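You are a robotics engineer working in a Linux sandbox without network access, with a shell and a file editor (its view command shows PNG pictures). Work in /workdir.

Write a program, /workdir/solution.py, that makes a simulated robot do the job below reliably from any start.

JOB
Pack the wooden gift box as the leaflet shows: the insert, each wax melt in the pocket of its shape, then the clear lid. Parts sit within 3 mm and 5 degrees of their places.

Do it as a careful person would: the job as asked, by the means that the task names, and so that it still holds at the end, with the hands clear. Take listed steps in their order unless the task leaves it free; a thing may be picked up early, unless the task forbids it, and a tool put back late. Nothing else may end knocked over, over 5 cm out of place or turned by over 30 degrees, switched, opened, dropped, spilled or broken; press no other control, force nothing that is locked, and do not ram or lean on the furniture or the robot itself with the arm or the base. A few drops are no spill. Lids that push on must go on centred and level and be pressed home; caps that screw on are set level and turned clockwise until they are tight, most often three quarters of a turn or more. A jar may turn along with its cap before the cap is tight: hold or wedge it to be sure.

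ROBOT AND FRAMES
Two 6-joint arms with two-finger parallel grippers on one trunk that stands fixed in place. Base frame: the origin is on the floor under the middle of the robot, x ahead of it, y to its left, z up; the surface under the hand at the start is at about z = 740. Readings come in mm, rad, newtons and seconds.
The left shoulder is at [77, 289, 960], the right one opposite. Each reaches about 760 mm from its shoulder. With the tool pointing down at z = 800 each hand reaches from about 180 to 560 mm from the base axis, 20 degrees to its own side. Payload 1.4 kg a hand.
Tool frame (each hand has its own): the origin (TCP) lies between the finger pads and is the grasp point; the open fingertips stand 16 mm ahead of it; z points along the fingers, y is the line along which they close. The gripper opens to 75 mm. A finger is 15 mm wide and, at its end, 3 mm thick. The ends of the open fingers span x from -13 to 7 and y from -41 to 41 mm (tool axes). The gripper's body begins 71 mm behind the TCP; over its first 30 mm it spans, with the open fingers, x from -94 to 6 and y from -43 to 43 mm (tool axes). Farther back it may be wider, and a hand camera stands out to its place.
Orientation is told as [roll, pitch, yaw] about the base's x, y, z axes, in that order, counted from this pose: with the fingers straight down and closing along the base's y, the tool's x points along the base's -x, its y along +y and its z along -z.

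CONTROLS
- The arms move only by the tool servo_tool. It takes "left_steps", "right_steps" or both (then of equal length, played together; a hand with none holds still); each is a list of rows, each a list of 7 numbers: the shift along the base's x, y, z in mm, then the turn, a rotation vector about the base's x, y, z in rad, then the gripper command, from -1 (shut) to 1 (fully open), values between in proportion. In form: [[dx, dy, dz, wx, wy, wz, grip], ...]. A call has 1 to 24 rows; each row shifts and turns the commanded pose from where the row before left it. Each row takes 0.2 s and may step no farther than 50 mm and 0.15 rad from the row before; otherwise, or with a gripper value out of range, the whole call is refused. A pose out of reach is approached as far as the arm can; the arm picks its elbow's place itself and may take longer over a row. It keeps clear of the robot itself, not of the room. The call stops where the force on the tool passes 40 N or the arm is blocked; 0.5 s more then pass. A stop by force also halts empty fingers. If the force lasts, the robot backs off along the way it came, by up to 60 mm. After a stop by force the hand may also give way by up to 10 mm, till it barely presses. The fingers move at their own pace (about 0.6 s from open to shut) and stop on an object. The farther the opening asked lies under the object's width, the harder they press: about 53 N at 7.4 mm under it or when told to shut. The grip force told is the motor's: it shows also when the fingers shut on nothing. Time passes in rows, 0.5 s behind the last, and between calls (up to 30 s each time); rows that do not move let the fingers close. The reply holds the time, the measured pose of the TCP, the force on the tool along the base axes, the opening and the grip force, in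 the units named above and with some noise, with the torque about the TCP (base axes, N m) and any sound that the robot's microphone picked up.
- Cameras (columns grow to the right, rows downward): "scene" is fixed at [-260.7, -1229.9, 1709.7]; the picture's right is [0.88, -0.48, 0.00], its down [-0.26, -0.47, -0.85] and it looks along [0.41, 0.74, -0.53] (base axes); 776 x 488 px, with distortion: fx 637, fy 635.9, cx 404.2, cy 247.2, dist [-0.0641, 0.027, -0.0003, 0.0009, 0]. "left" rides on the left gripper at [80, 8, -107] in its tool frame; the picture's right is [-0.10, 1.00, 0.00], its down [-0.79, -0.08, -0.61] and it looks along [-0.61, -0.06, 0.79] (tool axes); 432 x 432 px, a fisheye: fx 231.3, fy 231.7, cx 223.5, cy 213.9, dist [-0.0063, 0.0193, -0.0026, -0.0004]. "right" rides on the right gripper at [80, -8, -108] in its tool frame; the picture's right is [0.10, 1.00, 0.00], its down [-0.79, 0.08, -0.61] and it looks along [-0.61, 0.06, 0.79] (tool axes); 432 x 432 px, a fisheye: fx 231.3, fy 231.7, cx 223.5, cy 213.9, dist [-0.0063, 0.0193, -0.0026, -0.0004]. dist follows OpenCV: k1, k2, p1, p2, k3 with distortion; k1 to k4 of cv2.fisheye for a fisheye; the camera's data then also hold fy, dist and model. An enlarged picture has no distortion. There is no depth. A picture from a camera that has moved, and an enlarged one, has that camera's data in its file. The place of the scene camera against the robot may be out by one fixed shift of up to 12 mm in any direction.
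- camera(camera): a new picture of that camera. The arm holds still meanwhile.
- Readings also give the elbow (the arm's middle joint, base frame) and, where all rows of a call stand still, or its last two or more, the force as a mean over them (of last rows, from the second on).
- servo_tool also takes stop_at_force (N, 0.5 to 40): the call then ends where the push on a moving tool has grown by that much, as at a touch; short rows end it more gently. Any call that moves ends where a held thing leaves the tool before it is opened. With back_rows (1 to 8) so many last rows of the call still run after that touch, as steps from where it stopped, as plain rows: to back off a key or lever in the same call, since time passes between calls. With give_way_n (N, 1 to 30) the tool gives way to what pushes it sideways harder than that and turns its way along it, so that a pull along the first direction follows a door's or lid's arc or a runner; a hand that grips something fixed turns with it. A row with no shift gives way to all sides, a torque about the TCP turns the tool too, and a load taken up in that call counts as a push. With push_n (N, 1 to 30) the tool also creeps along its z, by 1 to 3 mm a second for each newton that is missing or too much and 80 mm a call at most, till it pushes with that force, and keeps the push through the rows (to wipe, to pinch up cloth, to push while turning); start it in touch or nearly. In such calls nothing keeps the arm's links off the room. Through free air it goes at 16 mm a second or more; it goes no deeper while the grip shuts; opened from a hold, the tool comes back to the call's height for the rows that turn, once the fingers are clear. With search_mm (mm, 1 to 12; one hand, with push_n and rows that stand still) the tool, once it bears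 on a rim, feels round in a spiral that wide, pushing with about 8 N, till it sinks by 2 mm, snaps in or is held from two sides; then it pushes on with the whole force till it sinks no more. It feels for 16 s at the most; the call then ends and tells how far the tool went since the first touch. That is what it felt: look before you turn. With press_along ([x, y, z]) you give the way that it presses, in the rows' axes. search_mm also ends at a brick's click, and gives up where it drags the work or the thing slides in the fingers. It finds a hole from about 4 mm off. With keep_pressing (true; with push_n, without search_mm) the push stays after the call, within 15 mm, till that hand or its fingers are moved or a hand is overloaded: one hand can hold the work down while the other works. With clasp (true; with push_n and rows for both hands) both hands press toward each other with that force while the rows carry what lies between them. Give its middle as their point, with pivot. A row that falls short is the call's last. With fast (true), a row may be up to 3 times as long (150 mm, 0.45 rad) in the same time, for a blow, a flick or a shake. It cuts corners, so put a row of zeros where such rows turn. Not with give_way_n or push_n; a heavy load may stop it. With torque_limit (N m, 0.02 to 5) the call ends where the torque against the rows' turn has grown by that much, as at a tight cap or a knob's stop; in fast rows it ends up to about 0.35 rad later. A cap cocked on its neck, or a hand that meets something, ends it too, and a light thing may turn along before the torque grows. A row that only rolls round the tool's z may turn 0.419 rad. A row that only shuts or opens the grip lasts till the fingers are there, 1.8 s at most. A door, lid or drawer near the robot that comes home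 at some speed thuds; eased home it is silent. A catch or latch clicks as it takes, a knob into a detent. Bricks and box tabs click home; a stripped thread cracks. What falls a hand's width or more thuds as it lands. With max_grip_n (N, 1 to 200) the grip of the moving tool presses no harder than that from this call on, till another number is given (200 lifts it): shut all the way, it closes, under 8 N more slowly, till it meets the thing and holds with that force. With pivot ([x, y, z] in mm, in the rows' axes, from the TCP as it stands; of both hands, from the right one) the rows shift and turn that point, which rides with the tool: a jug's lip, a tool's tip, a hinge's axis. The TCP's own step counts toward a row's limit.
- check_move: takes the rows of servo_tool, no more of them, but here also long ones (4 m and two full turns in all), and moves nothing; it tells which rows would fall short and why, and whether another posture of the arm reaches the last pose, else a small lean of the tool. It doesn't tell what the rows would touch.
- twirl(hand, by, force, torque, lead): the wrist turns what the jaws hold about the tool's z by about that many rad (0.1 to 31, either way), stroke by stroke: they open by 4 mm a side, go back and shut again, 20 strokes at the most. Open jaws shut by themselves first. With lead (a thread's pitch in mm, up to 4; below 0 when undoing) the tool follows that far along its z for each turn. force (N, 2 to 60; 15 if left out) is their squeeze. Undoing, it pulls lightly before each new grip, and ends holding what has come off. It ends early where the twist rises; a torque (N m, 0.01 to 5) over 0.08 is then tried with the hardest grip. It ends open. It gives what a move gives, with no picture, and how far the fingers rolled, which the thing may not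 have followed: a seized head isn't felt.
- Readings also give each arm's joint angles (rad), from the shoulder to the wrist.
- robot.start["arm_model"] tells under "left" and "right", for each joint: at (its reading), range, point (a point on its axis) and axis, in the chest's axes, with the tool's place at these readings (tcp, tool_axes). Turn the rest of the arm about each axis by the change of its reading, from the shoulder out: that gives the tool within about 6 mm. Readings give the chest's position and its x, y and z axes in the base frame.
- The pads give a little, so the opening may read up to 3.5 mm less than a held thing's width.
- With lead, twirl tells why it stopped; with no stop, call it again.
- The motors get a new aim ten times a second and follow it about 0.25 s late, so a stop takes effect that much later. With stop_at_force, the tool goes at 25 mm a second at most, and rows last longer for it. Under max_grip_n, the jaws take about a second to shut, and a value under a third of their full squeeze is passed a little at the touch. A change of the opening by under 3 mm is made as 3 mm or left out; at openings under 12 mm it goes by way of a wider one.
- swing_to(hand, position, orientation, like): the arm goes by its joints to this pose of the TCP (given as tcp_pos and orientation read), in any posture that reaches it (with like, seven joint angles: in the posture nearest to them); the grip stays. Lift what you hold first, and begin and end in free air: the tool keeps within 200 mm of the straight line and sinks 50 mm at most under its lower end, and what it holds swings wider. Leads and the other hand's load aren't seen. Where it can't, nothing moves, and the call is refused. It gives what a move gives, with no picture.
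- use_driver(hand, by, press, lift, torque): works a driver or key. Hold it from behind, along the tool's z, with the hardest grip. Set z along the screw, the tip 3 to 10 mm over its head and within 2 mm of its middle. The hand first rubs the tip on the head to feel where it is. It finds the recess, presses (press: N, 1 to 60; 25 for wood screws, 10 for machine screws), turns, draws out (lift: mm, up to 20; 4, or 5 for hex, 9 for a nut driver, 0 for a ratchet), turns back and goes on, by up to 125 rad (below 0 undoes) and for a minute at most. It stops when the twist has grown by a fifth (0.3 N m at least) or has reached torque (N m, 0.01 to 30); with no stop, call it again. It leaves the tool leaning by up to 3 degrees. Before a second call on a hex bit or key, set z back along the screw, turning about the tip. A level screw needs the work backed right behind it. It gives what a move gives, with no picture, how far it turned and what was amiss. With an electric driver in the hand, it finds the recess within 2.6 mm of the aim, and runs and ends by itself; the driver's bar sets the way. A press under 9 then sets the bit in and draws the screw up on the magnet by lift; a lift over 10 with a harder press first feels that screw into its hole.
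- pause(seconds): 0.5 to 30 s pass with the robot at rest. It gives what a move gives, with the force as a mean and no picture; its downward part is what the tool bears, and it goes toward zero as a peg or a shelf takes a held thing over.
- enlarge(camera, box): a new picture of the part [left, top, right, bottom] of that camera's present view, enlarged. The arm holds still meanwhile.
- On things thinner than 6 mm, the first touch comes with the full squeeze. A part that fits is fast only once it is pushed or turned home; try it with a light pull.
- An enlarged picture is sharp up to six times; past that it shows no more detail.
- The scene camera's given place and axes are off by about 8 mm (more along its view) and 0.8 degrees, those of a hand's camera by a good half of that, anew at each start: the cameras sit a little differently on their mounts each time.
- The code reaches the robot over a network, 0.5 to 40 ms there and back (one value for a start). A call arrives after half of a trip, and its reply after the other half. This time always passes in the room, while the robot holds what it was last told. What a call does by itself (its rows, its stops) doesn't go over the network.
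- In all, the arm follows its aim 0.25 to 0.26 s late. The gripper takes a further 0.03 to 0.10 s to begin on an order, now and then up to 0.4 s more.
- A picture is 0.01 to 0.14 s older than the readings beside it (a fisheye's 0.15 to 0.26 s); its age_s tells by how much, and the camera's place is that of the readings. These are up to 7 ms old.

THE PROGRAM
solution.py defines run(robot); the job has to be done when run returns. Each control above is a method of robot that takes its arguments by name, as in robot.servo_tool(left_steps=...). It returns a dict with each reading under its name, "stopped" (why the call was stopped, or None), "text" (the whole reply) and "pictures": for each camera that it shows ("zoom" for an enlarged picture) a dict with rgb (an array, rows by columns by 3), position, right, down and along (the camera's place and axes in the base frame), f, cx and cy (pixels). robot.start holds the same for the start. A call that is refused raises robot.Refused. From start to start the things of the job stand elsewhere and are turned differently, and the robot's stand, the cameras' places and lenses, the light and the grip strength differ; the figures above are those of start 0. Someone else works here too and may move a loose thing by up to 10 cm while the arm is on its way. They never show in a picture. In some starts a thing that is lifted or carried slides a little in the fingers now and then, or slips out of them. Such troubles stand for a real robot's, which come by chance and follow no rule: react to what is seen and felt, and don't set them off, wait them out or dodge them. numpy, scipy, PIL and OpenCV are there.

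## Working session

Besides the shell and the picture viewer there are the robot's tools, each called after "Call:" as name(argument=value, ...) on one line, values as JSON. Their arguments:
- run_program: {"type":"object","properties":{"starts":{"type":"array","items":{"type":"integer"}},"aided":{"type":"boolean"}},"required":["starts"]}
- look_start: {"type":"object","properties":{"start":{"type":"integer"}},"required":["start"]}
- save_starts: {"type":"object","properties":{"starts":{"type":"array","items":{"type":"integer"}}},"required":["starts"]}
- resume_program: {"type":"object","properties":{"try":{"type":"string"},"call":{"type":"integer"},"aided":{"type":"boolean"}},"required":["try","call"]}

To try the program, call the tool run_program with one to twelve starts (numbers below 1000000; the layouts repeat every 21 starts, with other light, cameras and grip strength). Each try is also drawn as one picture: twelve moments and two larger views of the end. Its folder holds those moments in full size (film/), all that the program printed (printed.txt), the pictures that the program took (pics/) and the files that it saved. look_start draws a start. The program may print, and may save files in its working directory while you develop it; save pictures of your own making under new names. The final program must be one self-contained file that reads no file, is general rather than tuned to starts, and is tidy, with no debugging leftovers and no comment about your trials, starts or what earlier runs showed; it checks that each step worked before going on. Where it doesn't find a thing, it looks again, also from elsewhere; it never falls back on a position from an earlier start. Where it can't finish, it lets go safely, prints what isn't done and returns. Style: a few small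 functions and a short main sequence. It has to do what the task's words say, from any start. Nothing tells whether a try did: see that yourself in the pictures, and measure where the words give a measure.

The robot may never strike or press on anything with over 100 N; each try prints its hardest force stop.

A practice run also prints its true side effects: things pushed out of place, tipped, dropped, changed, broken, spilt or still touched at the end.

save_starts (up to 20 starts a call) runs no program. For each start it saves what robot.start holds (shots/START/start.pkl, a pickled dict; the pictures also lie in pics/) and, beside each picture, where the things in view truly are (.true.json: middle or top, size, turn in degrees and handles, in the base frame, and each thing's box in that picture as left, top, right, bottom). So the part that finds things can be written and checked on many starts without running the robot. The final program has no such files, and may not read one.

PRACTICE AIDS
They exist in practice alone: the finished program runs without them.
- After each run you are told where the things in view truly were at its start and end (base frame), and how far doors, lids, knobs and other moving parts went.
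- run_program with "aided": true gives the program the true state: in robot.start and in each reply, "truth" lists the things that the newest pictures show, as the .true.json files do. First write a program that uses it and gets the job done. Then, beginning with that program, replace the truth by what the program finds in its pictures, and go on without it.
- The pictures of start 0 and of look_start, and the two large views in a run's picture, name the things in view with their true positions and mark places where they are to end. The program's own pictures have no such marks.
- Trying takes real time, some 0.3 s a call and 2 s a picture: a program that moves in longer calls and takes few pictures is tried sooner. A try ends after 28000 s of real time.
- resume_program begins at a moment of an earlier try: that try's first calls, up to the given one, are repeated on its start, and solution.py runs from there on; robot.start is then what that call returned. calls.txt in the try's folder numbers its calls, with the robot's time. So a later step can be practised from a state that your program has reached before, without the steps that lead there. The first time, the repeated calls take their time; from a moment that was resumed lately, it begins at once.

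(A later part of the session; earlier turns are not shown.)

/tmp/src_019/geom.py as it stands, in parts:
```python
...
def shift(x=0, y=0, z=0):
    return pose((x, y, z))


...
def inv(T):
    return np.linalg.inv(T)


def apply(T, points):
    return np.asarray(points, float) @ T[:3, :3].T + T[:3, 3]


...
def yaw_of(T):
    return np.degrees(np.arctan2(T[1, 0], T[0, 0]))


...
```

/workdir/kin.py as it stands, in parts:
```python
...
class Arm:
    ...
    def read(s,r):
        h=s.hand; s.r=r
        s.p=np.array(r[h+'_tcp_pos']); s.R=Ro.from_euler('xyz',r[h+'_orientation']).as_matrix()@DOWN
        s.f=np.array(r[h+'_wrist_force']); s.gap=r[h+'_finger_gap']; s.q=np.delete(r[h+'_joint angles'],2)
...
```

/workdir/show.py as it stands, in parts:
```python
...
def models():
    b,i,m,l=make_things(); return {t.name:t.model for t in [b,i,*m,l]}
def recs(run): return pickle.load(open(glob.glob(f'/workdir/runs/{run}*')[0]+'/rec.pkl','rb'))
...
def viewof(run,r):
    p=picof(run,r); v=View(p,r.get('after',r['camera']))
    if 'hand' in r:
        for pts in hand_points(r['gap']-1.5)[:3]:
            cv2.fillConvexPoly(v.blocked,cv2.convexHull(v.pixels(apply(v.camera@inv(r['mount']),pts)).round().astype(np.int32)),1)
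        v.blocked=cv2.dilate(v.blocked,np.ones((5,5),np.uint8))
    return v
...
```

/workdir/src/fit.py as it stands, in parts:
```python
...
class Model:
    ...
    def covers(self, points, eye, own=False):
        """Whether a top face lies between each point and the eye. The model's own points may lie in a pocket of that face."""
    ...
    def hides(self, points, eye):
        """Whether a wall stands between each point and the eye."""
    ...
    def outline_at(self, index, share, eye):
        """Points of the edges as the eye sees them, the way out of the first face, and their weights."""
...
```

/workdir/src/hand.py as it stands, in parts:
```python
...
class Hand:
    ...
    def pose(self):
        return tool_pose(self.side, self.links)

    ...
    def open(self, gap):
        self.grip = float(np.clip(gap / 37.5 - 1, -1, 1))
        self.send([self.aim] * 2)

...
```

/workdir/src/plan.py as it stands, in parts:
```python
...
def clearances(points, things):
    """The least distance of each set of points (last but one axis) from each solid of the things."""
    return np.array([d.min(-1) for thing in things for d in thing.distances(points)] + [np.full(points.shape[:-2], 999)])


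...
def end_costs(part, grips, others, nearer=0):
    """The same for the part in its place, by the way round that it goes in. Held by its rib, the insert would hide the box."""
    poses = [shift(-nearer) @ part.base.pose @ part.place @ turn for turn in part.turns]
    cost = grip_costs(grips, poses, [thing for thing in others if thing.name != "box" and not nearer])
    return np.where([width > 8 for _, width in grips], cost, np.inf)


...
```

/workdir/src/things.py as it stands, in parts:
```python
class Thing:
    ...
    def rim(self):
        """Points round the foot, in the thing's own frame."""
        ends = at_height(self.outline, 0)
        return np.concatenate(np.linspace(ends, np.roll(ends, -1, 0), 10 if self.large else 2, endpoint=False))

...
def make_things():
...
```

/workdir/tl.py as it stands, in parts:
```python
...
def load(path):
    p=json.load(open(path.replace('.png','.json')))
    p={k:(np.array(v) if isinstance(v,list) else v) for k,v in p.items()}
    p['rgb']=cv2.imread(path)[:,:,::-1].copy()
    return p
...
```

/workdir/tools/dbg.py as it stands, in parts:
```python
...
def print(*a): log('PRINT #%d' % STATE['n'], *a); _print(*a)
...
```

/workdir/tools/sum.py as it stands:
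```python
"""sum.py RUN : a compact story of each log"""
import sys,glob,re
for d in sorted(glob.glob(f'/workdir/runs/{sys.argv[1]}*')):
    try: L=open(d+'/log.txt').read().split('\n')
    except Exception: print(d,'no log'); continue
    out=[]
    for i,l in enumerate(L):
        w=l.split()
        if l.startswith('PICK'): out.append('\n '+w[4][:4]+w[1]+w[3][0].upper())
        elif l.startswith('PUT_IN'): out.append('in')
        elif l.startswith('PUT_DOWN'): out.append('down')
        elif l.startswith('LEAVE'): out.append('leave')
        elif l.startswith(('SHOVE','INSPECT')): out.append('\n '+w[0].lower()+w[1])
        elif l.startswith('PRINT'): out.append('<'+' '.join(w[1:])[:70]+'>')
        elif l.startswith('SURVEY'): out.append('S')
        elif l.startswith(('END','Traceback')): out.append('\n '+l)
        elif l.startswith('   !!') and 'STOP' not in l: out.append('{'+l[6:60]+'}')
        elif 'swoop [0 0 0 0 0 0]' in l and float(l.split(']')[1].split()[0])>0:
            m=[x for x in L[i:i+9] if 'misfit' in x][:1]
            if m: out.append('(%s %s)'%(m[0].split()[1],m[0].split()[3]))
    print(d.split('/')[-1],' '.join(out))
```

```bash
cd /workdir && cut -c1-170 runs/022_start5/log.txt | grep -v swoop | head -120
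```

```text
fingers left 0.86 [-0.1 -4.1  6.7]
fingers right 1.00 [-3.7  2.1  1.4]
  #8 box ok 0.99(4) f563 [671.7  23.8 740.1] yaw -89.3 tilt 0.0 true [668.0, 25.0] z740.0 yaw -90.0 tilt 0
  #9 insert FAIL 0.08(4) f292 [364.  28. 740.] yaw 110.0 tilt 0.0 true [576.0, -174.0] z740.0 yaw 1.0 tilt 0
  #10 lid FAIL 0.09(4) f515 [648. 428. 740.] yaw 45.0 tilt 0.0 true [644.0, 262.0] z740.0 yaw 16.0 tilt 0
  #11 star ok 0.78(9) f1369 [489.8  46.5 739.9] yaw 13.7 tilt 0.1 true [486.0, 51.0] z740.0 yaw 85.0 tilt 0
  #12 hexagon ok 0.86(4) f1320 [468.8 228.6 740. ] yaw 28.4 tilt 0.0 true [469.0, 232.0] z740.0 yaw -32.0 tilt 0
  #13 heart ok 0.70(9) f1378 [522.2 -71.3 740. ] yaw 177.5 tilt 0.1 true [518.0, -65.0] z740.0 yaw 177.0 tilt 0
  #14 triangle ok 0.91(4) f1149 [455.8 -27.4 739.9] yaw 21.9 tilt 0.0 true [450.0, -18.0] z740.0 yaw 21.0 tilt 0
  #15 square ok 0.91(4) f1119 [ 437.1 -176.9  740. ] yaw 78.9 tilt 0.1 true [431.0, -170.0] z740.0 yaw 78.0 tilt 0
  #16 drop ok 0.90(4) f1424 [523.7 122.3 740.1] yaw -86.4 tilt 0.1 true [524.0, 126.0] z740.0 yaw -87.0 tilt 0
SURVEY #16 lost ['insert', 'lid'] left [  0.   -4.2  -4.8  -5.8 -19.7  -8.8]
  #19 insert FAIL 0.10(4) f467 [ 324. -140.  740.] yaw 90.0 tilt 0.0 true [576.0, -174.0] z740.0 yaw 1.0 tilt 0
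  #20 insert FAIL 0.09(4) f362 [268.  40. 740.] yaw 30.0 tilt 0.0 true [576.0, -174.0] z740.0 yaw 1.0 tilt 0
  #21 insert FAIL 0.09(4) f356 [220. -36. 740.] yaw 85.0 tilt 0.0 true [576.0, -174.0] z740.0 yaw 1.0 tilt 0
  #22 lid FAIL 0.31(4) f755 [616. 252. 740.] yaw 15.0 tilt 0.0 true [644.0, 262.0] z740.0 yaw 16.0 tilt 0
SURVEY #22 lost ['insert', 'lid'] left [  0.   -4.2  -4.8  -5.8 -19.7  -8.8]
  #27 insert ok 0.85(4) f638 [ 577.2 -174.   740. ] yaw 0.5 tilt 0.0 true [576.0, -174.0] z740.0 yaw 1.0 tilt 0
SURVEY #27 lost ['lid'] right [ 0.  -2.5 -3.2 -5.6 -3.4 -1. ]
SURVEY #29 lost ['lid'] right [ 0.  -2.5 -3.2 -5.6 -3.4 -1. ]
  #35 lid ok 0.89(4) f460 [643.7 257.7 740.1] yaw 16.2 tilt 0.0 true [644.0, 262.0] z740.0 yaw 16.0 tilt 0
SURVEY #35 lost [] left [  0.   -0.9  -3.1  -5.6 -19.9  -9.3]
 plan right width 31 lean 3 head 90>-30 via [ 531.7 -216.2  740. ] yaw -120.0 tilt 0.0
PICK #38 t63 right insert  
  #41 insert ok 0.83(9) f287 [ 577.6 -174.3  740. ] yaw 0.3 tilt 0.0 true [576.0, -174.0] z740.0 yaw 1.0 tilt 0
  settle x3 [-1.1  0.2 -0.6] 0.3deg F [-3.1  0.2 -1.4]
  #45 insert ok 0.88(2) f281 [ 578.4 -174.4  740.2] yaw 0.2 tilt 0.1 true [576.0, -174.0] z740.0 yaw 1.0 tilt 0
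  settle x5 [-0.6 -0.5 -0.6] 0.2deg F [-5.2 -0.8  1.4]
  #51 insert ok 0.83(7) f230 [ 577.  -174.5  739.8] yaw 0.2 tilt 0.0 true [575.0, -174.0] z740.0 yaw 1.0 tilt 0
  shut gap 30.8 47.8
  #54 insert ok 0.81(7) f230 [ 571.4 -175.8  755. ] yaw 0.8 tilt 1.7 true [571.0, -175.0] z754.0 yaw 1.0 tilt 1
 plan right width 31 lean 3 head 90>-30 via [ 531.7 -216.2  740. ] yaw -120.0 tilt 0.0
PUT_DOWN #54 t88 right insert 
  #59 insert ok 0.79(7) f230 [ 527.5 -217.8  769.4] yaw -120.0 tilt 1.5 true [528.0, -218.0] z766.0 yaw -120.0 tilt 1
  settle x2 [-1.6 -0.9 -0. ] 0.5deg F [ 9.8  2.5 -0.5]
  #64 insert ok 0.87(4) f294 [ 531.1 -216.4  740. ] yaw -120.1 tilt 0.1 true [530.0, -218.0] z740.0 yaw -120.0 tilt 0
 plan left width 31 lean 45 head -30>1 
PICK #67 t117 left insert  
  #71 insert ok 0.74(9) f230 [ 529.  -223.3  740.1] yaw -120.2 tilt 0.1 true [530.0, -218.0] z740.0 yaw -120.0 tilt 0
  settle x3 [-0.9  0.3  0. ] 0.3deg F [-1.7  2.8  1.5]
  #75 insert ok 0.76(7) f230 [ 528.  -225.4  740.1] yaw -120.4 tilt 0.1 true [530.0, -218.0] z740.0 yaw -120.0 tilt 0
  settle x5 [-0.1 -0.3  0.6] 0.1deg F [ 7.7 -9.2 -2.2]
  #81 insert ok 0.80(7) f230 [ 528.  -225.4  740. ] yaw -120.6 tilt 0.0 true [530.0, -218.0] z740.0 yaw -120.0 tilt 0
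  shut gap 29.5 46.5
  #84 insert ok 0.80(7) f230 [ 521.8 -219.2  743.4] yaw -119.8 tilt 2.2 true [524.0, -212.0] z740.0 yaw -120.0 tilt 2
 plan left width 29 lean 43 head -30>0 
PUT_IN #84 t145 left insert 
  #87 insert ok 0.73(7) f230 [667.4  28.6 783.5] yaw -89.6 tilt 1.5 true [667.0, 36.0] z785.0 yaw -89.0 tilt 1
  #87 box ok 0.74(9) f230 [671.1  17.1 739.9] yaw -90.5 tilt 0.0 true [668.0, 25.0] z740.0 yaw -90.0 tilt 0
  misfit 11.9 39.1 42.6 [-10.4  -1.8  40.9] [-0.7  0.6  1. ]
  settle x3 [-1.   0.8 -5.3] 0.4deg F [ 1.1 -1.  -2.7]
  #91 insert FAIL 0.71(7) f230 [670.   18.  765.3] yaw -90.4 tilt 0.4 true [668.0, 25.0] z766.0 yaw -90.0 tilt 0
  #92 insert ok 0.72(9) f230 [669.8  18.1 765.3] yaw -90.2 tilt 0.4 true [668.0, 25.0] z766.0 yaw -90.0 tilt 0
  #92 box ok 0.70(7) f230 [670.8  18.5 739.9] yaw -90.3 tilt 0.0 true [668.0, 25.0] z740.0 yaw -90.0 tilt 0
  misfit 1.3 19.8 20.9 [ 0.6 -0.7 20.3] [-0.4  0.1  0.1]
  #95 insert FAIL 0.71(7) f230 [672.8  17.6 764.9] yaw -90.4 tilt 0.4 true [669.0, 23.0] z764.0 yaw -91.0 tilt 0
  #96 insert ok 0.72(9) f230 [672.6  17.5 765. ] yaw -90.1 tilt 0.5 true [669.0, 22.0] z764.0 yaw -91.0 tilt 0
  #96 box ok 0.72(7) f230 [671.3  19.8 740. ] yaw -90.6 tilt 0.0 true [668.0, 25.0] z740.0 yaw -90.0 tilt 0
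  misfit 3.4 17.7 19.6 [ 2.2  1.1 18.7] [0.3 0.4 0.5]
  #98 insert ok 0.73(7) f230 [673.3  18.2 765.3] yaw -90.8 tilt 1.2 true [671.0, 25.0] z764.0 yaw -91.0 tilt 1
  #98 box ok 0.72(7) f230 [670.3  18.7 739.9] yaw -89.9 tilt 0.0 true [668.0, 25.0] z740.0 yaw -90.0 tilt 0
  misfit 4.8 17.5 22.6 [ 0.6  3.3 20.1] [ 0.7  1.1 -0.8]
  #103 insert FAIL 0.70(7) f230 [672.6  17.  766.9] yaw -90.0 tilt 0.4 true [670.0, 23.0] z766.0 yaw -90.0 tilt 1
  #104 insert ok 0.70(9) f230 [672.7  17.  766.8] yaw -90.1 tilt 0.4 true [670.0, 23.0] z766.0 yaw -90.0 tilt 1
  #104 box ok 0.67(7) f230 [671.7  20.1 740. ] yaw -90.7 tilt 0.0 true [668.0, 25.0] z740.0 yaw -90.0 tilt 0
  misfit 4.2 20.4 21.2 [ 3.1  0.9 20.8] [0.3 0.  0.6]
  #106 insert FAIL 0.71(7) f230 [675.9  17.  769.5] yaw -90.7 tilt 1.5 true [672.0, 25.0] z765.0 yaw -91.0 tilt 1
  #107 insert ok 0.72(9) f230 [676.1  17.  769.5] yaw -91.0 tilt 1.4 true [672.0, 26.0] z765.0 yaw -91.0 tilt 1
  #107 box ok 0.72(7) f230 [671.4  18.2 740.3] yaw -90.1 tilt 0.1 true [668.0, 25.0] z740.0 yaw -90.0 tilt 0
  misfit 5.6 18.7 23.7 [ 0.7  3.7 21.2] [ 1.1  0.8 -0.9]
  #109 insert FAIL 0.72(7) f230 [673.1  16.4 765.9] yaw -90.2 tilt 0.5 true [669.0, 23.0] z763.0 yaw -90.0 tilt 1
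  #110 insert ok 0.72(9) f230 [673.   16.4 765.9] yaw -90.0 tilt 0.6 true [669.0, 23.0] z763.0 yaw -90.0 tilt 1
  #110 box ok 0.72(7) f230 [672.4  19.1 740.1] yaw -90.6 tilt 0.0 true [668.0, 25.0] z740.0 yaw -90.0 tilt 0
  misfit 3.3 18.2 19.8 [ 2.4  0.3 19. ] [ 0.4 -0.2  0.6]
  #112 insert ok 0.73(7) f230 [674.5  18.1 766.2] yaw -90.1 tilt 1.0 true [672.0, 26.0] z766.0 yaw -90.0 tilt 1
  #112 box ok 0.74(7) f230 [670.6  17.7 739.9] yaw -90.2 tilt 0.0 true [668.0, 25.0] z740.0 yaw -90.0 tilt 0
  misfit 4.1 19.0 22.5 [-0.3  4.  20.7] [0.9 0.4 0. ]
  #114 insert ok 0.72(7) f230 [672.8  17.4 765.4] yaw -89.9 tilt 0.4 true [669.0, 24.0] z764.0 yaw -90.0 tilt 1
  #114 box ok 0.73(7) f230 [672.3  18.8 740. ] yaw -90.6 tilt 0.0 true [668.0, 25.0] z740.0 yaw -90.0 tilt 0
  misfit 2.7 18.6 19.8 [ 1.5  0.4 19.2] [ 0.4 -0.1  0.7]
  #116 insert ok 0.72(7) f230 [674.2  18.3 766.2] yaw -90.4 tilt 1.1 true [672.0, 26.0] z765.0 yaw -91.0 tilt 1
  #116 box ok 0.71(7) f230 [670.7  17.8 739.9] yaw -90.3 tilt 0.0 true [668.0, 25.0] z740.0 yaw -90.0 tilt 0
  misfit 4.0 18.9 22.9 [-0.4  3.7 20.9] [ 0.9  0.6 -0.1]
  #118 insert ok 0.75(7) f230 [672.5  19.3 755.2] yaw -90.8 tilt 1.0 true [670.0, 27.0] z754.0 yaw -91.0 tilt 1
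  #118 box ok 0.77(7) f230 [671.   18.4 740. ] yaw -90.2 tilt 0.0 true [669.0, 25.0] z740.0 yaw -90.0 tilt 0
  misfit 2.9 7.1 11.2 [-1.1  1.4  9.2] [ 0.3  1.  -0.6]
  #120 insert FAIL 0.71(7) f230 [674.6  18.4 762.5] yaw -90.8 tilt 1.2 true [672.0, 26.0] z761.0 yaw -91.0 tilt 1
  #121 insert ok 0.71(9) f230 [674.5  18.3 762.7] yaw -90.7 tilt 1.5 true [672.0, 26.0] z761.0 yaw -91.0 tilt 1
  #121 box ok 0.76(7) f230 [671.3  18.3 739.9] yaw -90.5 tilt 0.0 true [669.0, 25.0] z740.0 yaw -90.0 tilt 0
  misfit 3.6 14.6 19.9 [ 0.   3.3 17.3] [ 1.3  0.7 -0.2]
  #123 insert FAIL 0.71(7) f230 [673.7  17.1 764.7] yaw -90.4 tilt 1.1 true [669.0, 24.0] z762.0 yaw -90.0 tilt 0
  #124 insert ok 0.72(9) f230 [673.7  17.1 764.5] yaw -90.4 tilt 0.9 true [669.0, 24.0] z762.0 yaw -90.0 tilt 0
  #124 box ok 0.71(7) f230 [673.1  19.3 740.1] yaw -90.9 tilt 0.0 true [669.0, 25.0] z740.0 yaw -90.0 tilt 0
  misfit 2.8 16.8 18.5 [ 2.1  0.3 17.6] [ 0.8 -0.   0.5]
  #127 insert FAIL 0.71(7) f230 [675.2  18.  766.6] yaw -90.8 tilt 1.5 true [672.0, 26.0] z764.0 yaw -91.0 tilt 1
  #128 insert ok 0.74(9) f230 [675.1  18.  766.5] yaw -90.7 tilt 1.4 true [672.0, 26.0] z764.0 yaw -91.0 tilt 1
  #128 box ok 0.76(7) f230 [672.1  18.2 740. ] yaw -90.3 tilt 0.1 true [669.0, 25.0] z740.0 yaw -90.0 tilt 0
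  misfit 3.5 17.8 23.0 [-0.   2.8 20.4] [ 1.2  0.8 -0.4]
  #130 insert ok 0.72(7) f230 [675.   16.9 766.7] yaw -90.1 tilt 1.2 true [671.0, 23.0] z765.0 yaw -90.0 tilt 1
  #130 box ok 0.74(7) f230 [672.8  19.9 739.9] yaw -91.0 tilt 0.1 true [669.0, 25.0] z740.0 yaw -90.0 tilt 0
  misfit 5.6 19.5 22.8 [ 3.2  2.2 21.1] [ 1.1 -0.3  0.9]
  #132 insert ok 0.72(7) f230 [675.8  18.9 766.5] yaw -90.5 tilt 0.9 true [672.0, 26.0] z765.0 yaw -91.0 tilt 1
  #132 box ok 0.68(7) f230 [672.5  19.5 740. ] yaw -90.4 tilt 0.0 true [669.0, 25.0] z740.0 yaw -90.0 tilt 0
  misfit 3.4 19.1 21.7 [ 0.6  3.1 20.4] [ 0.8 -0.2 -0.1]
  #134 insert ok 0.72(7) f230 [672.9  20.4 755.5] yaw -90.9 tilt 0.4 true [671.0, 27.0] z756.0 yaw -91.0 tilt 1
  #134 box ok 0.80(7) f230 [672.1  20.1 739.8] yaw -90.7 tilt 0.0 true [669.0, 26.0] z740.0 yaw -90.0 tilt 0
  misfit 1.4 10.1 11.1 [-0.1  1.1 10.6] [ 0.4  0.  -0.2]
LEAVE #134 t211 left insert
  #136 insert ok 0.78(7) f230 [671.9  19.  746.9] yaw -90.5 tilt 0.3 true [669.0, 26.0] z746.0 yaw -90.0 tilt 0
  #136 box ok 0.78(7) f230 [674.7  20.8 740.1] yaw -90.3 tilt 0.1 true [669.0, 26.0] z740.0 yaw -90.0 tilt 0
  misfit 3.6 0.4 1.2 [ 1.8 -2.8  0.8] [-0.2  0.1 -0.1]
  shut gap 29.5 47.1
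  #139 insert ok 0.73(7) f230 [669.3  22.4 764.8] yaw -89.3 tilt 0.6 true [667.0, 29.0] z764.0 yaw -91.0 tilt 1
PRINT #139 the insert didn't sink home
RECOVER #139 t217
 plan left width 29 lean 44 head -1>-2 
PUT_IN #141 t221 left insert 
  #143 insert ok 0.76(7) f230 [673.6  22.9 799.2] yaw -90.7 tilt 0.5 true [672.0, 30.0] z798.0 yaw -92.0 tilt 1
  #143 box ok 0.82(9) f230 [671.4  21.  740. ] yaw -91.0 tilt 0.0 true [669.0, 28.0] z740.0 yaw -91.0 tilt 0
  misfit 3.3 53.4 54.4 [-1.6  2.4 53.9] [-0.4 -0.   0.2]
```

View /workdir/runs/022_start5/film.png

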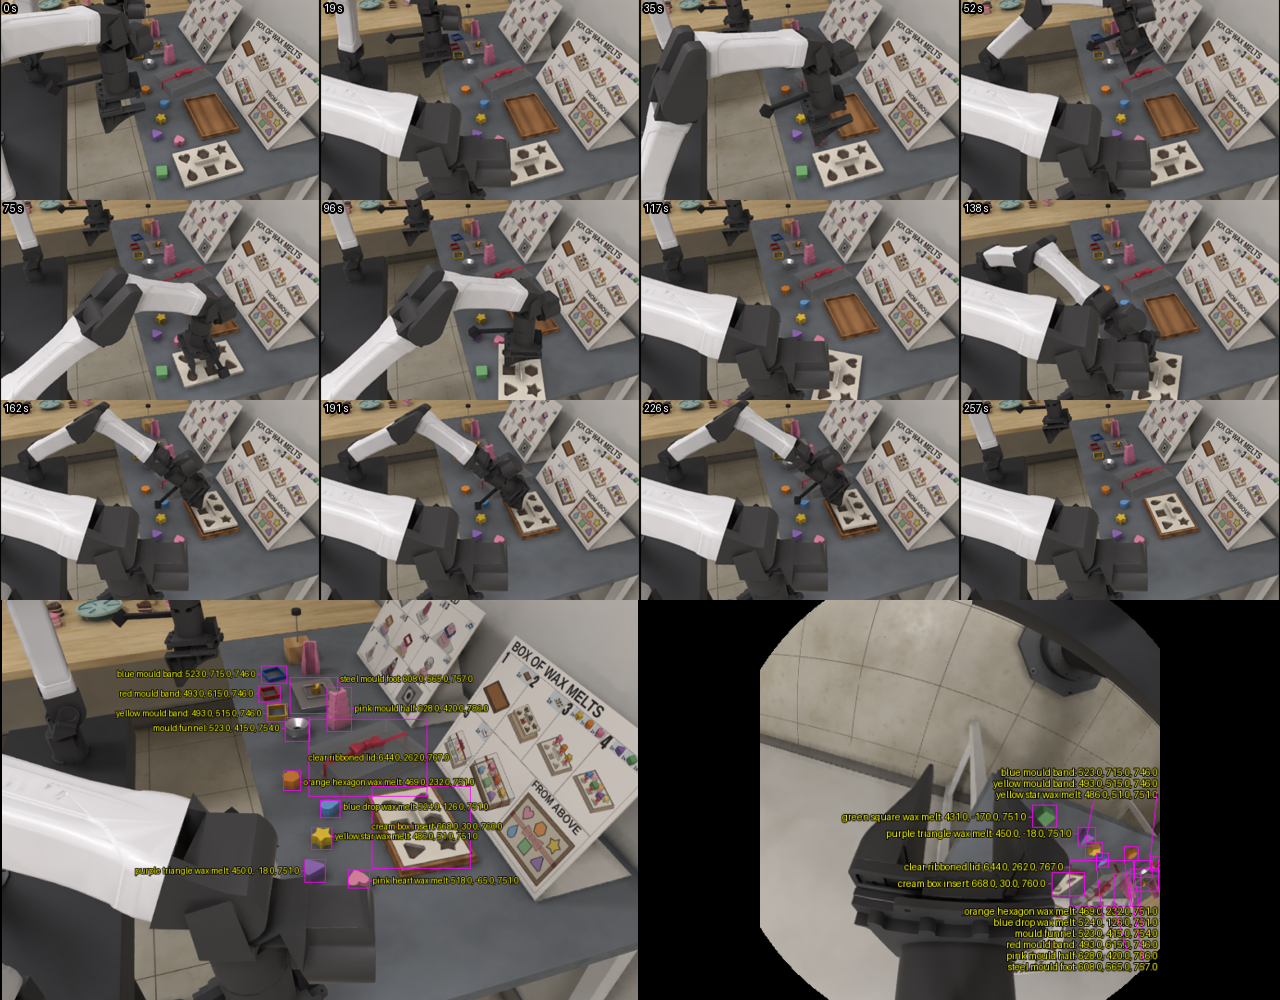

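```bash
cd /workdir && cat dev.py | head -40; cat > /tmp/t.py <<'EOF'
import sys,pickle; sys.path.insert(0,'/workdir')
g={}
exec(''.join(open(f'/workdir/src/{n}.py').read() for n in 'geom fit parts things spot arm hand plan steps'.split()),g); globals().update(g)
R=pickle.load(open('/workdir/runs/022_start5/rec.pkl','rb'))
last={}
for r in R:
    if r.get('ok'): last[r['name']]=r['pose']
box,insert,melts,lid=make_things()
for t in [box,insert,lid,*melts]: t.pose=last[t.name]; t.lost=False; print(t.name,t.pose[:3,3].round(1),round(yaw_of(t.pose),1))
box.local=inv(insert.place); box.holder=insert
loose=[lid,*melts]
for nearer in range(0,90,10):
    c=clearances(apply(shift(-nearer - 10) @ box.pose, box.rim()), loose)
    print(nearer,c.round(),[round(end_costs(m,m.grips,(),nearer).min(),1) for m in melts+[lid]])
EOF
python3 /tmp/t.py; tail -22 runs/022_start5/log.txt | cut -c1-170
```

```text
import json, glob, pickle, sys
import numpy as np, cv2
np.set_printoptions(precision=2,suppress=True,linewidth=200)
from tl import load, save, grid, proj
def src(*names):
    return '\n'.join(open(f'/workdir/src/{n}.py').read() for n in names)
def campose(p):
    from scipy.spatial.transform import Rotation
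    T=np.eye(4); T[:3,:3]=Rotation.from_matrix(np.c_[p['right'],p['down'],p['along']]).as_matrix(); T[:3,3]=p['position']; return T
def draw(G,view,items,k=2,reach=2):
    im=cv2.resize(view.rgb,None,fx=k,fy=k,interpolation=cv2.INTER_CUBIC).clip(0,255).astype(np.uint8)
    im[cv2.resize(view.blocked,None,fx=k,fy=k,interpolation=cv2.INTER_NEAREST)>0,2]=110
    for it in items:
        s=G['samples'](view,*it)
        if not len(s['pixel']): continue
        o,t=G['find_edges'](view,s,reach)
        for p,a,b in zip(s['pixel'],o,t):
            cv2.circle(im,tuple(int(v) for v in np.round(((p+.5)*k-.5)*16)),14,(0,255,0) if b>.3 and abs(a)<1.3 else (255,0,0),-1,cv2.LINE_AA,4)
    return im
box [670.   22.2 740. ] -92.5
insert [669.6  22.7 745.4] -92.3
lid [643.7 257.7 740.1] 16.2
star [489.8  46.5 739.9] 13.7
hexagon [468.8 228.6 740. ] 28.4
heart [522.2 -71.3 740. ] 177.5
triangle [455.8 -27.4 739.9] 21.9
square [ 437.1 -176.9  740. ] 78.9
drop [523.7 122.3 740.1] -86.4
0 [ 33.  91.  79. 127.  42. 105. 153.  30. 999.] [np.float64(inf), np.float64(inf), np.float64(inf), np.float64(0.7), np.float64(1.1), np.float64(0.5), np.float64(inf)]
10 [ 31.  89.  70. 122.  32.  95. 145.  25. 999.] [np.float64(2.3), np.float64(inf), np.float64(2.1), np.float64(0.6), np.float64(0.9), np.float64(0.4), np.float64(inf)]
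20 [ 28.  86.  60. 117.  23.  85. 136.  20. 999.] [np.float64(1.7), np.float64(inf), np.float64(1.5), np.float64(0.4), np.float64(0.8), np.float64(0.3), np.float64(inf)]
30 [ 25.  83.  50. 112.  13.  75. 128.  15. 999.] [np.float64(1.4), np.float64(1.8), np.float64(1.3), np.float64(0.4), np.float64(0.6), np.float64(0.2), np.float64(inf)]
40 [ 22.  85.  40. 108.   3.  67. 120.  10. 999.] [np.float64(1.1), np.float64(1.4), np.float64(1.0), np.float64(0.3), np.float64(0.5), np.float64(0.2), np.float64(inf)]
50 [ 24.  82.  30. 103.  -6.  57. 111.   4. 999.] [np.float64(0.9), np.float64(1.2), np.float64(0.8), np.float64(0.2), np.float64(0.4), np.float64(0.1), np.float64(inf)]
60 [ 24.  84.  20.  98.  -8.  47. 103.  -1. 999.] [np.float64(0.8), np.float64(1.0), np.float64(0.7), np.float64(0.2), np.float64(0.3), np.float64(0.1), np.float64(inf)]
70 [ 23.  86.  11.  93.  -8.  37.  95.  -4. 999.] [np.float64(0.6), np.float64(0.8), np.float64(0.6), np.float64(0.1), np.float64(0.2), np.float64(0.1), np.float64(inf)]
80 [ 25.  83.   1.  89.  -7.  27.  91.  -4. 999.] [np.float64(0.5), np.float64(0.6), np.float64(0.4), np.float64(0.1), np.float64(0.2), np.float64(0.0), np.float64(inf)]
PRINT #158 the star or its place is out of reach
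RECOVER #158 t247
PRINT #158 the star or its place is out of reach
RECOVER #158 t247
PRINT #158 the star or its place is out of reach
RECOVER #158 t247
PRINT #158 the star or its place is out of reach
RECOVER #158 t247
PRINT #158 the star or its place is out of reach
RECOVER #158 t247
PRINT #158 the star or its place is out of reach
RECOVER #158 t247
PRINT #158 the star or its place is out of reach
RECOVER #158 t247
PRINT #161 not done: star
PRINT #161 not done: hexagon
PRINT #161 not done: heart
PRINT #161 not done: triangle
PRINT #161 not done: square
PRINT #161 not done: drop
PRINT #161 not done: lid
END calls 161 sim 257 cpu 44
```

```bash
cd /workdir && grep -A4 "^LEAVE" runs/022_start9/log.txt | head -12 | cut -c1-170; grep -B8 -A14 "isn't where" runs/022_start1/log.txt | cut -c1-170; python3 tools/sum.py 022_start1 | cut -c1-200;  python3 tools/sum.py 022_start7 | cut -c1-200; grep -h -B3 -A3 "STOP" runs/02[012]*/log.txt | cut -c1-170 | head -40
```

```text
LEAVE #80 t120 right insert
  #82 insert ok 0.81(7) f230 [469.2  28.  746.3] yaw -89.8 tilt 0.6 true [467.0, 23.0] z746.0 yaw -90.0 tilt 0
  #82 box ok 0.83(7) f230 [472.9  30.8 739.6] yaw -89.6 tilt 0.1 true [468.0, 23.0] z740.0 yaw -90.0 tilt 0
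  misfit 5.0 0.1 1.4 [ 2.8 -3.7  0.8] [-0.6  0.  -0.2]
  shut gap 30.4 45.2
--
LEAVE #97 t143 right insert
  #99 insert ok 0.85(2) f230 [467.7  23.9 746. ] yaw -89.9 tilt 0.5 true [464.0, 19.0] z746.0 yaw -90.0 tilt 0
  #99 box ok 0.91(2) f230 [469.3  25.5 740.1] yaw -90.1 tilt 0.1 true [465.0, 20.0] z740.0 yaw -90.0 tilt 0
  misfit 2.6 -0.7 0.4 [ 1.6 -1.7 -0.2] [-0.4  0.1  0.2]
 plan right width 37 lean 15 head 65>54 
--
  misfit 3.1 -0.9 1.5 [ 1.7 -2.3  0.3] [-0.6  0.3  0.1]
 plan right width 37 lean 15 head 16>21 
PICK #74 t107 right star  
  #77 star ok 0.89(4) f819 [390.6  16.1 740.1] yaw 57.2 tilt 0.0 true [388.0, 18.0] z740.0 yaw 54.0 tilt 0
  settle x3 [-0.7 -0.1 -1.4] 0.3deg F [-3.  -2.   1.8]
  #81 star FAIL 0.00(2) f1154 [390.6  16.1 740.1] yaw 57.2 tilt 0.0 true [338.0, 64.0] z740.0 yaw 47.0 tilt 0
  #82 star FAIL 0.01(4) f927 [390.6  16.1 740.1] yaw 57.2 tilt 0.0 true [338.0, 64.0] z740.0 yaw 47.0 tilt 0
  #83 star FAIL 0.27(4) f498 [390.6  16.1 740.1] yaw 57.2 tilt 0.0 true [338.0, 64.0] z740.0 yaw 47.0 tilt 0
PRINT #83 the star isn't where it was
RECOVER #83 t116
  #90 star FAIL 0.26(4) f1038 [464. 472. 740.] yaw 0.0 tilt 0.0 true [338.0, 64.0] z740.0 yaw 47.0 tilt 0
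SURVEY #90 lost ['star'] left [-0.  -2.9  3.1 15.2 -9.8 -8. ]
  #93 star ok 0.95(4) f1376 [329.5  63.6 740. ] yaw 45.7 tilt 0.1 true [338.0, 64.0] z740.0 yaw 47.0 tilt 0
SURVEY #93 lost [] left [-0.  -2.8  3.9 27.  -4.1 -8.9]
 plan right width 37 lean 15 head 82>21 
PICK #95 t144 right star  
  #99 star ok 0.92(4) f817 [342.   58.8 740. ] yaw 50.5 tilt 0.1 true [338.0, 64.0] z740.0 yaw 47.0 tilt 0
  settle x3 [ 0.4 -0.   0.8] 0.2deg F [ 3.7  5.1 -1.7]
  #103 star ok 0.78(7) f1152 [341.3  60.5 739.7] yaw 50.3 tilt 0.1 true [338.0, 64.0] z740.0 yaw 47.0 tilt 0
  settle x5 [1.4 0.4 0.6] 0.3deg F [-1.7 -2.7 -0.4]
  #109 star ok 0.82(7) f1124 [342.1  62.  740.3] yaw 50.4 tilt 0.0 true [338.0, 64.0] z740.0 yaw 47.0 tilt 0
  shut gap 35.2 22.0
  #112 star ok 0.66(7) f1139 [343.1  62.5 763.2] yaw 51.0 tilt 0.1 true [339.0, 64.0] z765.0 yaw 48.0 tilt 0
022_start1 S S S 
 inse#31R in (2.6 7.3) leave 
 star#74R <#83 the star isn't where it was> S S 
 star#95R in (0.3 5.1) leave 
 hexa#138R in (0.6 1.9) leave 
 hear#172R in (3.5 7.0) (2.5 7.1) (0.5 3.2) leave 
 tria#247R in (1.0 1.1) leave 
 squa#276R in (1.0 1.1) leave 
 drop#301R down 
 drop#342R in (0.3 5.3) leave 
 inspect#394 
 lid#408L in (1.1 3.0) leave 
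 END calls 447 sim 645 cpu 85
022_start7 S S S S S S S S S 
 inse#63R down 
 inse#87R in (1.4 3.5) leave 
 star#119L down 
 star#147R in (1.6 0.8) leave 
 hexa#176R in (2.2 5.8) (1.1 6.1) leave 
 hear#232L in (1.7 6.4) (1.2 7.3) leave 
 tria#278R in (0.3 0.4) leave 
 squa#320R in (0.9 2.3) leave 
 drop#354L in (0.6 5.9) leave 
 shove#392 
 inspect#406 
 lid#420L in (2.0 5.4) leave 
 shove#449 
 END calls 470 sim 794 cpu 105
  #189 insert ok 0.93(2) f262 [533.  -88.9 774.9] yaw -86.9 tilt 8.3 true [524.0, -91.0] z753.0 yaw -90.0 tilt 6
  #189 box ok 0.86(2) f262 [524.3 -95.5 739.9] yaw -86.9 tilt 0.0 true [514.0, -90.0] z740.0 yaw -89.0 tilt 0
  misfit 11.8 16.7 41.8 [-6.2  9.1 29.2] [ 7.9  2.4 -0.1]
   !!STOP stopped in row 5 (right hand): the held thing left the tool; the commanded pose is now the measured one
PRINT #190 stopped in row 5 (right hand): the held thing left the tool; the commanded pose is now the measured one
RECOVER #190 t287
  #199 insert FAIL 0.52(11) f424 [520. -80. 740.] yaw 90.0 tilt 0.0 true [523.0, -82.0] z746.0 yaw -90.0 tilt 6
```

```bash
cd /workdir && cat multi.py && python3 multi.py 022_start9:82 022_start9:80
```

```text
"""multi.py RUN:n RUN:n ... : recorded fits from several runs, enlarged twice"""
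import sys; sys.path.insert(0,'/workdir')
from show import *
M=models(); ims=[]; k=1 if len(sys.argv)>5 else 2
for a in sys.argv[1:]:
    run,n=a.split(':'); R=recs(run); r0=[r for r in R if r['n']==int(n)]; rs=[r for r in r0 if 'pose' in r]
    if not rs: ims.append(cv2.resize(picof(run,r0[0])['rgb'],None,fx=k,fy=k)); continue
    v=viewof(run,rs[-1]); fix=lambda r,T: v.camera@inv(r['after'])@T
    ims.append(draw(globals(),v,[(M[r['name']],fix(r,r['pose']),[(M[o],T) for o,T in r['others']]) for r in rs],k=k))
save('f',grid(ims,min(len(ims),4//k)))
```

View /workdir/v/f.png

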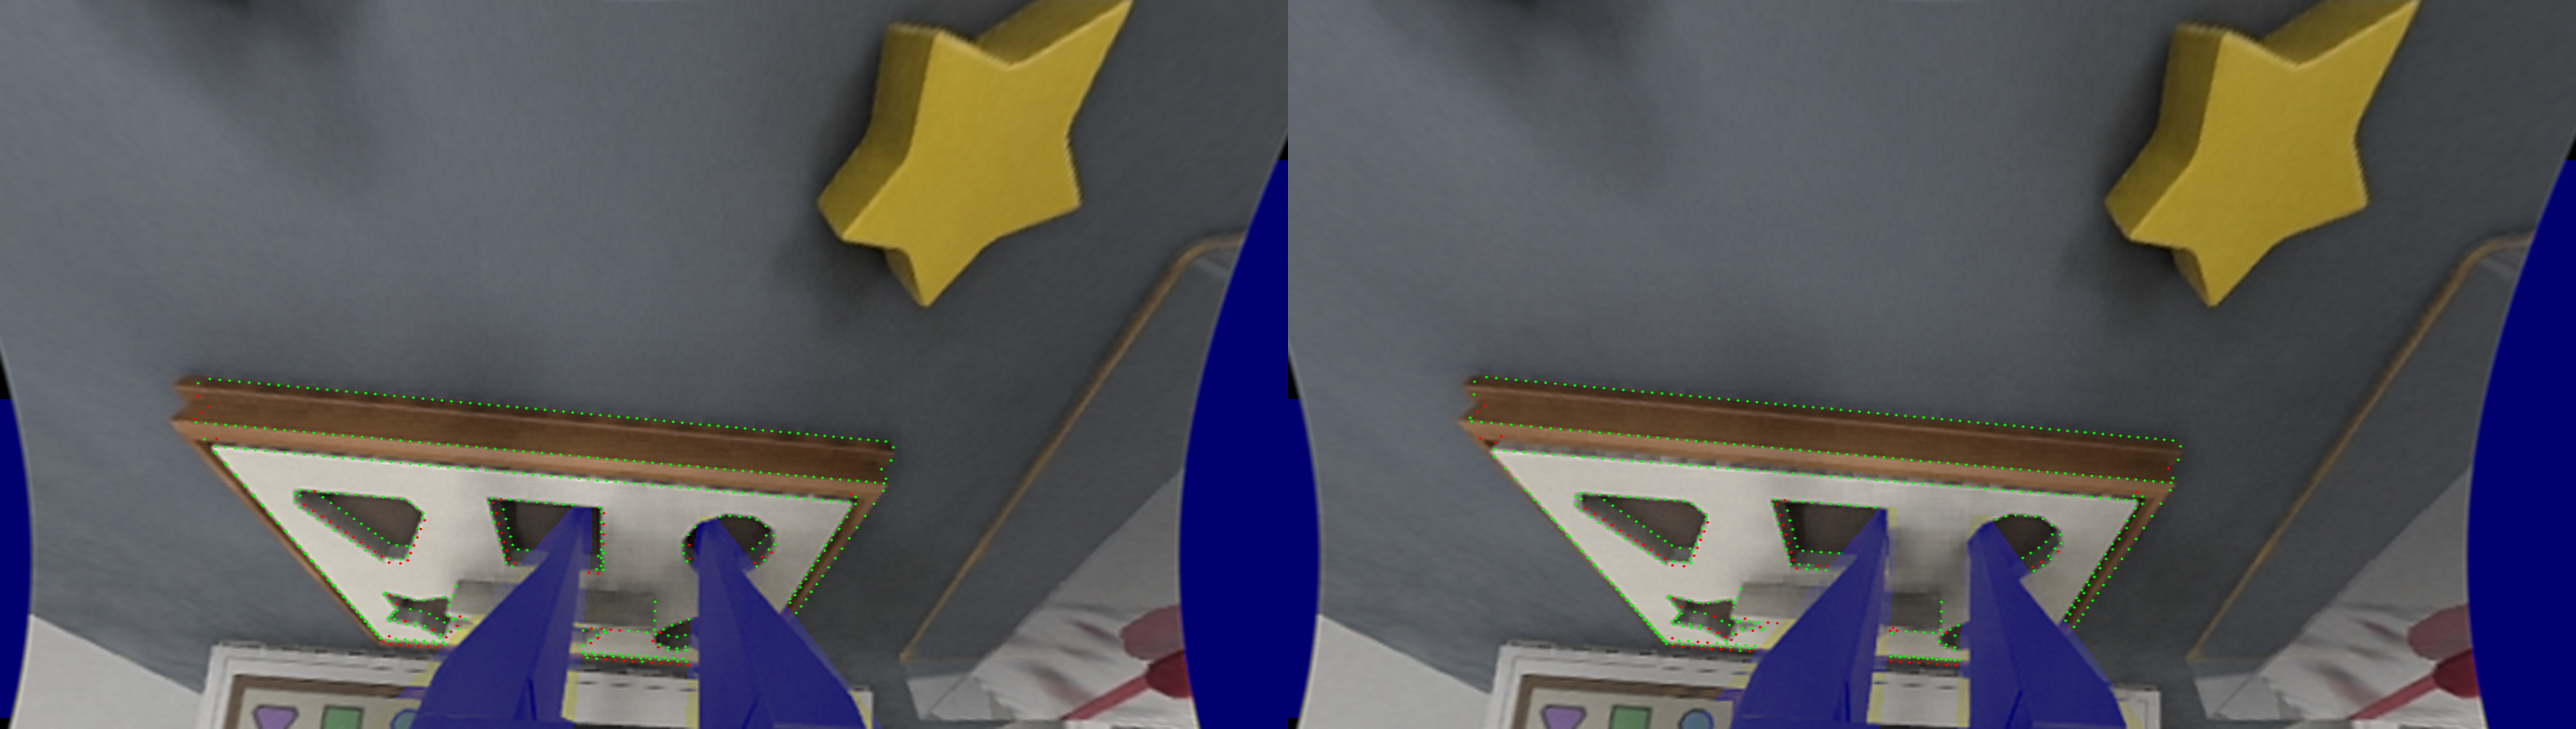

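```bash
cd /workdir && cat show.py | head -30; cat bench.py; cat > /tmp/t.py <<'EOF'
import sys; sys.path.insert(0,'/workdir')
from show import *
M=models(); R=recs('022_start9')
for n in (82,80):
    r=[r for r in R if r['n']==n and r['name']=='box'][0]
    v=viewof('022_start9',r); T=r['pose']; m=M['box']; eye=apply(inv(T),v.camera[:3,3]); print('eye',eye)
    oth=[(M[o],U) for o,U in r['others']]
    idx=np.arange(len(m.edges)); p,out,w,both=m.outline_at(idx,np.full(len(idx),.5),eye)
    h=m.hides(p,eye); 
    U=dict(r['others'])['insert']; ray=apply(inv(U)@T,p),apply(inv(U),v.camera[:3,3])
    for i in idx:
        if p[i,0]>90 and abs(p[i,1])<10: print(i,p[i],w[i],both[i],'own',h[i],'ins',M['insert'].hides(*ray)[i],M['insert'].covers(*ray)[i])
EOF
python3 /tmp/t.py
```

```text
"""show.py RUN n1 n2 ... : draw the recorded fits of these calls"""
import sys; sys.path.insert(0,'/workdir')
from dev import *
exec(src('geom','fit','parts','things','arm','hand'))
def models():
    b,i,m,l=make_things(); return {t.name:t.model for t in [b,i,*m,l]}
def recs(run): return pickle.load(open(glob.glob(f'/workdir/runs/{run}*')[0]+'/rec.pkl','rb'))
def zooms(run): return sorted(glob.glob(glob.glob(f'/workdir/runs/{run}*')[0]+'/pics/*_zoom.png'),key=lambda f:int(f.split('/')[-1].split('_')[0]))
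def picof(run,r):
    if 'pic' not in r: return load(zooms(run)[r['z']])
    return dict(r['pic'],rgb=cv2.imdecode(np.frombuffer(r['pic']['png'],np.uint8),1))
def viewof(run,r):
    p=picof(run,r); v=View(p,r.get('after',r['camera']))
    if 'hand' in r:
        for pts in hand_points(r['gap']-1.5)[:3]:
            cv2.fillConvexPoly(v.blocked,cv2.convexHull(v.pixels(apply(v.camera@inv(r['mount']),pts)).round().astype(np.int32)),1)
        v.blocked=cv2.dilate(v.blocked,np.ones((5,5),np.uint8))
    return v
if __name__=='__main__':
    run=sys.argv[1]; R=recs(run); M=models(); ims=[]; args=sys.argv[2:]; k=1
    if args[0]=='big': k=2; args=args[1:]
    for n in map(int,args):
        r0=[r for r in R if r['n']==n]; rs=[r for r in r0 if 'pose' in r]
        if not rs: ims.append(cv2.resize(picof(run,r0[0])['rgb'],None,fx=k,fy=k)); continue
        v=viewof(run,rs[-1]); fix=lambda r,T: v.camera@inv(r['after'])@T
        ims.append(draw(globals(),v,[(M[r['name']],fix(r,r['pose']),[(M[o],T) for o,T in r['others']]) for r in rs],k=k))
    save('f',grid(ims,min(len(ims),4//k)))
"""bench.py RUNS... : replay recorded measurements from perturbed priors"""
import sys,time; sys.path.insert(0,'/workdir')
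from show import *
exec(src('spot','plan','steps'))
def stage(run,r):
    job=Job.__new__(Job); job.box,job.insert,job.melts,job.lid=make_things(); job.things=[job.box,job.insert,job.lid,*job.melts]
    by={t.name:t for t in job.things}; thing=by[r['name']]
    hand=Hand.__new__(Hand); hand.side=r['side']; hand.motors,hand.play,hand.offsets,hand.doubt,hand.mount,hand.gap=[np.copy(r[k]) for k in ('motors','play','offsets','doubt','mount','gap')]
    for n,T in r['others']: by[n].pose=T; by[n].lost=False
    thing.pose=r['prior']; thing.lost=False
    if r['held']: thing.pass_to(hand)
    if r['name']=='insert' and not r['held'] and abs(r['pose'][2,3]-746)<2.5 and not r['args'][1].get('loose'):
        job.insert.model=insert_model(True)
        for t in job.things:
            if t is job.box or (not t.large and not t.lost and abs(t.pose[2,3]-750)<2.5 and t.misfit()[0]<4):
                t.local=inv(job.insert.place) if t is job.box else inv(job.insert.pose)@t.goal(); t.holder=job.insert
    v=viewof(run,r); v.camera=r['camera'].copy()
    return job,hand,v,thing
RES={}
_locate=locate
def locate(*a):
    RES['r']=_locate(*a); return RES['r']
if __name__=='__main__':
    rng=np.random.default_rng(0); stats={}; t0=time.time()
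    for run in sys.argv[1:]:
        R=[r for r in recs(run) if r.get('ok') and max(r['found'])>.72]
        for r in [R[i] for i in rng.permutation(len(R))[:45]]:
            a,k=r['args']; loose=k.get('loose',a[1] if len(a)>1 else False) or r['held']
            job,hand,v,thing=stage(run,r); ref=r['camera']@inv(r['after'])@r['pose']; thing.pose=ref
            if not job.measure(hand,v,thing,1,loose): print('ref fail',run,r['n'],r['name'],RES['r'][0]); continue
            f0,ref=RES['r'][:2]; off=rng.choice([4,8,16])
            job,hand,v,thing=stage(run,r)
            d=rng.uniform(-1,1,3)*off*.7*[1,1,.5*loose]; d[2]=np.clip(d[2],-7,7); w=rng.uniform(-1,1,3)*[loose*.5,loose*.5,1]*off*(.2 if thing.large else .8)
            thing.pose=ref@shift(*d)@spin(*w)
            job.measure(hand,v,thing,off,loose); f,T=RES['r'][:2]
            c=at_height(thing.outline,0); err=np.linalg.norm(apply(T,c)-apply(ref,c),axis=1).max()
            key=(thing.name if thing.large else 'melt','loose' if loose else 'level')
            stats.setdefault(key,[]).append((f0,f,err))
            if err>2.5: print('  miss',run,r['n'],r['name'],'off',off,'f0 %.2f f %.2f err %.1f'%(f0,f,err),'f',int(v.f))
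    for key,s in sorted(stats.items()):
        s=np.array(s); print(key,len(s),'f0 pct',np.percentile(s[:,0],[0,10,50]),'err pct',np.percentile(s[:,2],[50,90]),'miss',(s[:,2]>2.5).sum())
    print(time.time()-t0)
eye [ -24.63 -152.54  116.74]
0 [105.89   0.     5.63] 1.0 False own True ins True True
4 [105.5    0.     0.08] 0.0 False own True ins True True
12 [102.1   0.   16. ] 0.0 False own True ins False False
16 [100.1   0.   18. ] 1.0 False own False ins False False
20 [96.1  0.  16.5] 1.0 True own False ins False True
24 [96.1  0.   6. ] 0.3 True own False ins False True
eye [ -26.12 -151.03  115.46]
0 [105.89   0.     5.63] 1.0 False own True ins True True
4 [105.5    0.     0.07] 0.0 False own True ins False True
12 [102.1   0.   16. ] 0.0 False own True ins False False
16 [100.1   0.   18. ] 1.0 False own False ins False False
20 [96.1  0.  16.5] 1.0 True own False ins False True
24 [96.1  0.   6. ] 0.3 True own False ins False True
```

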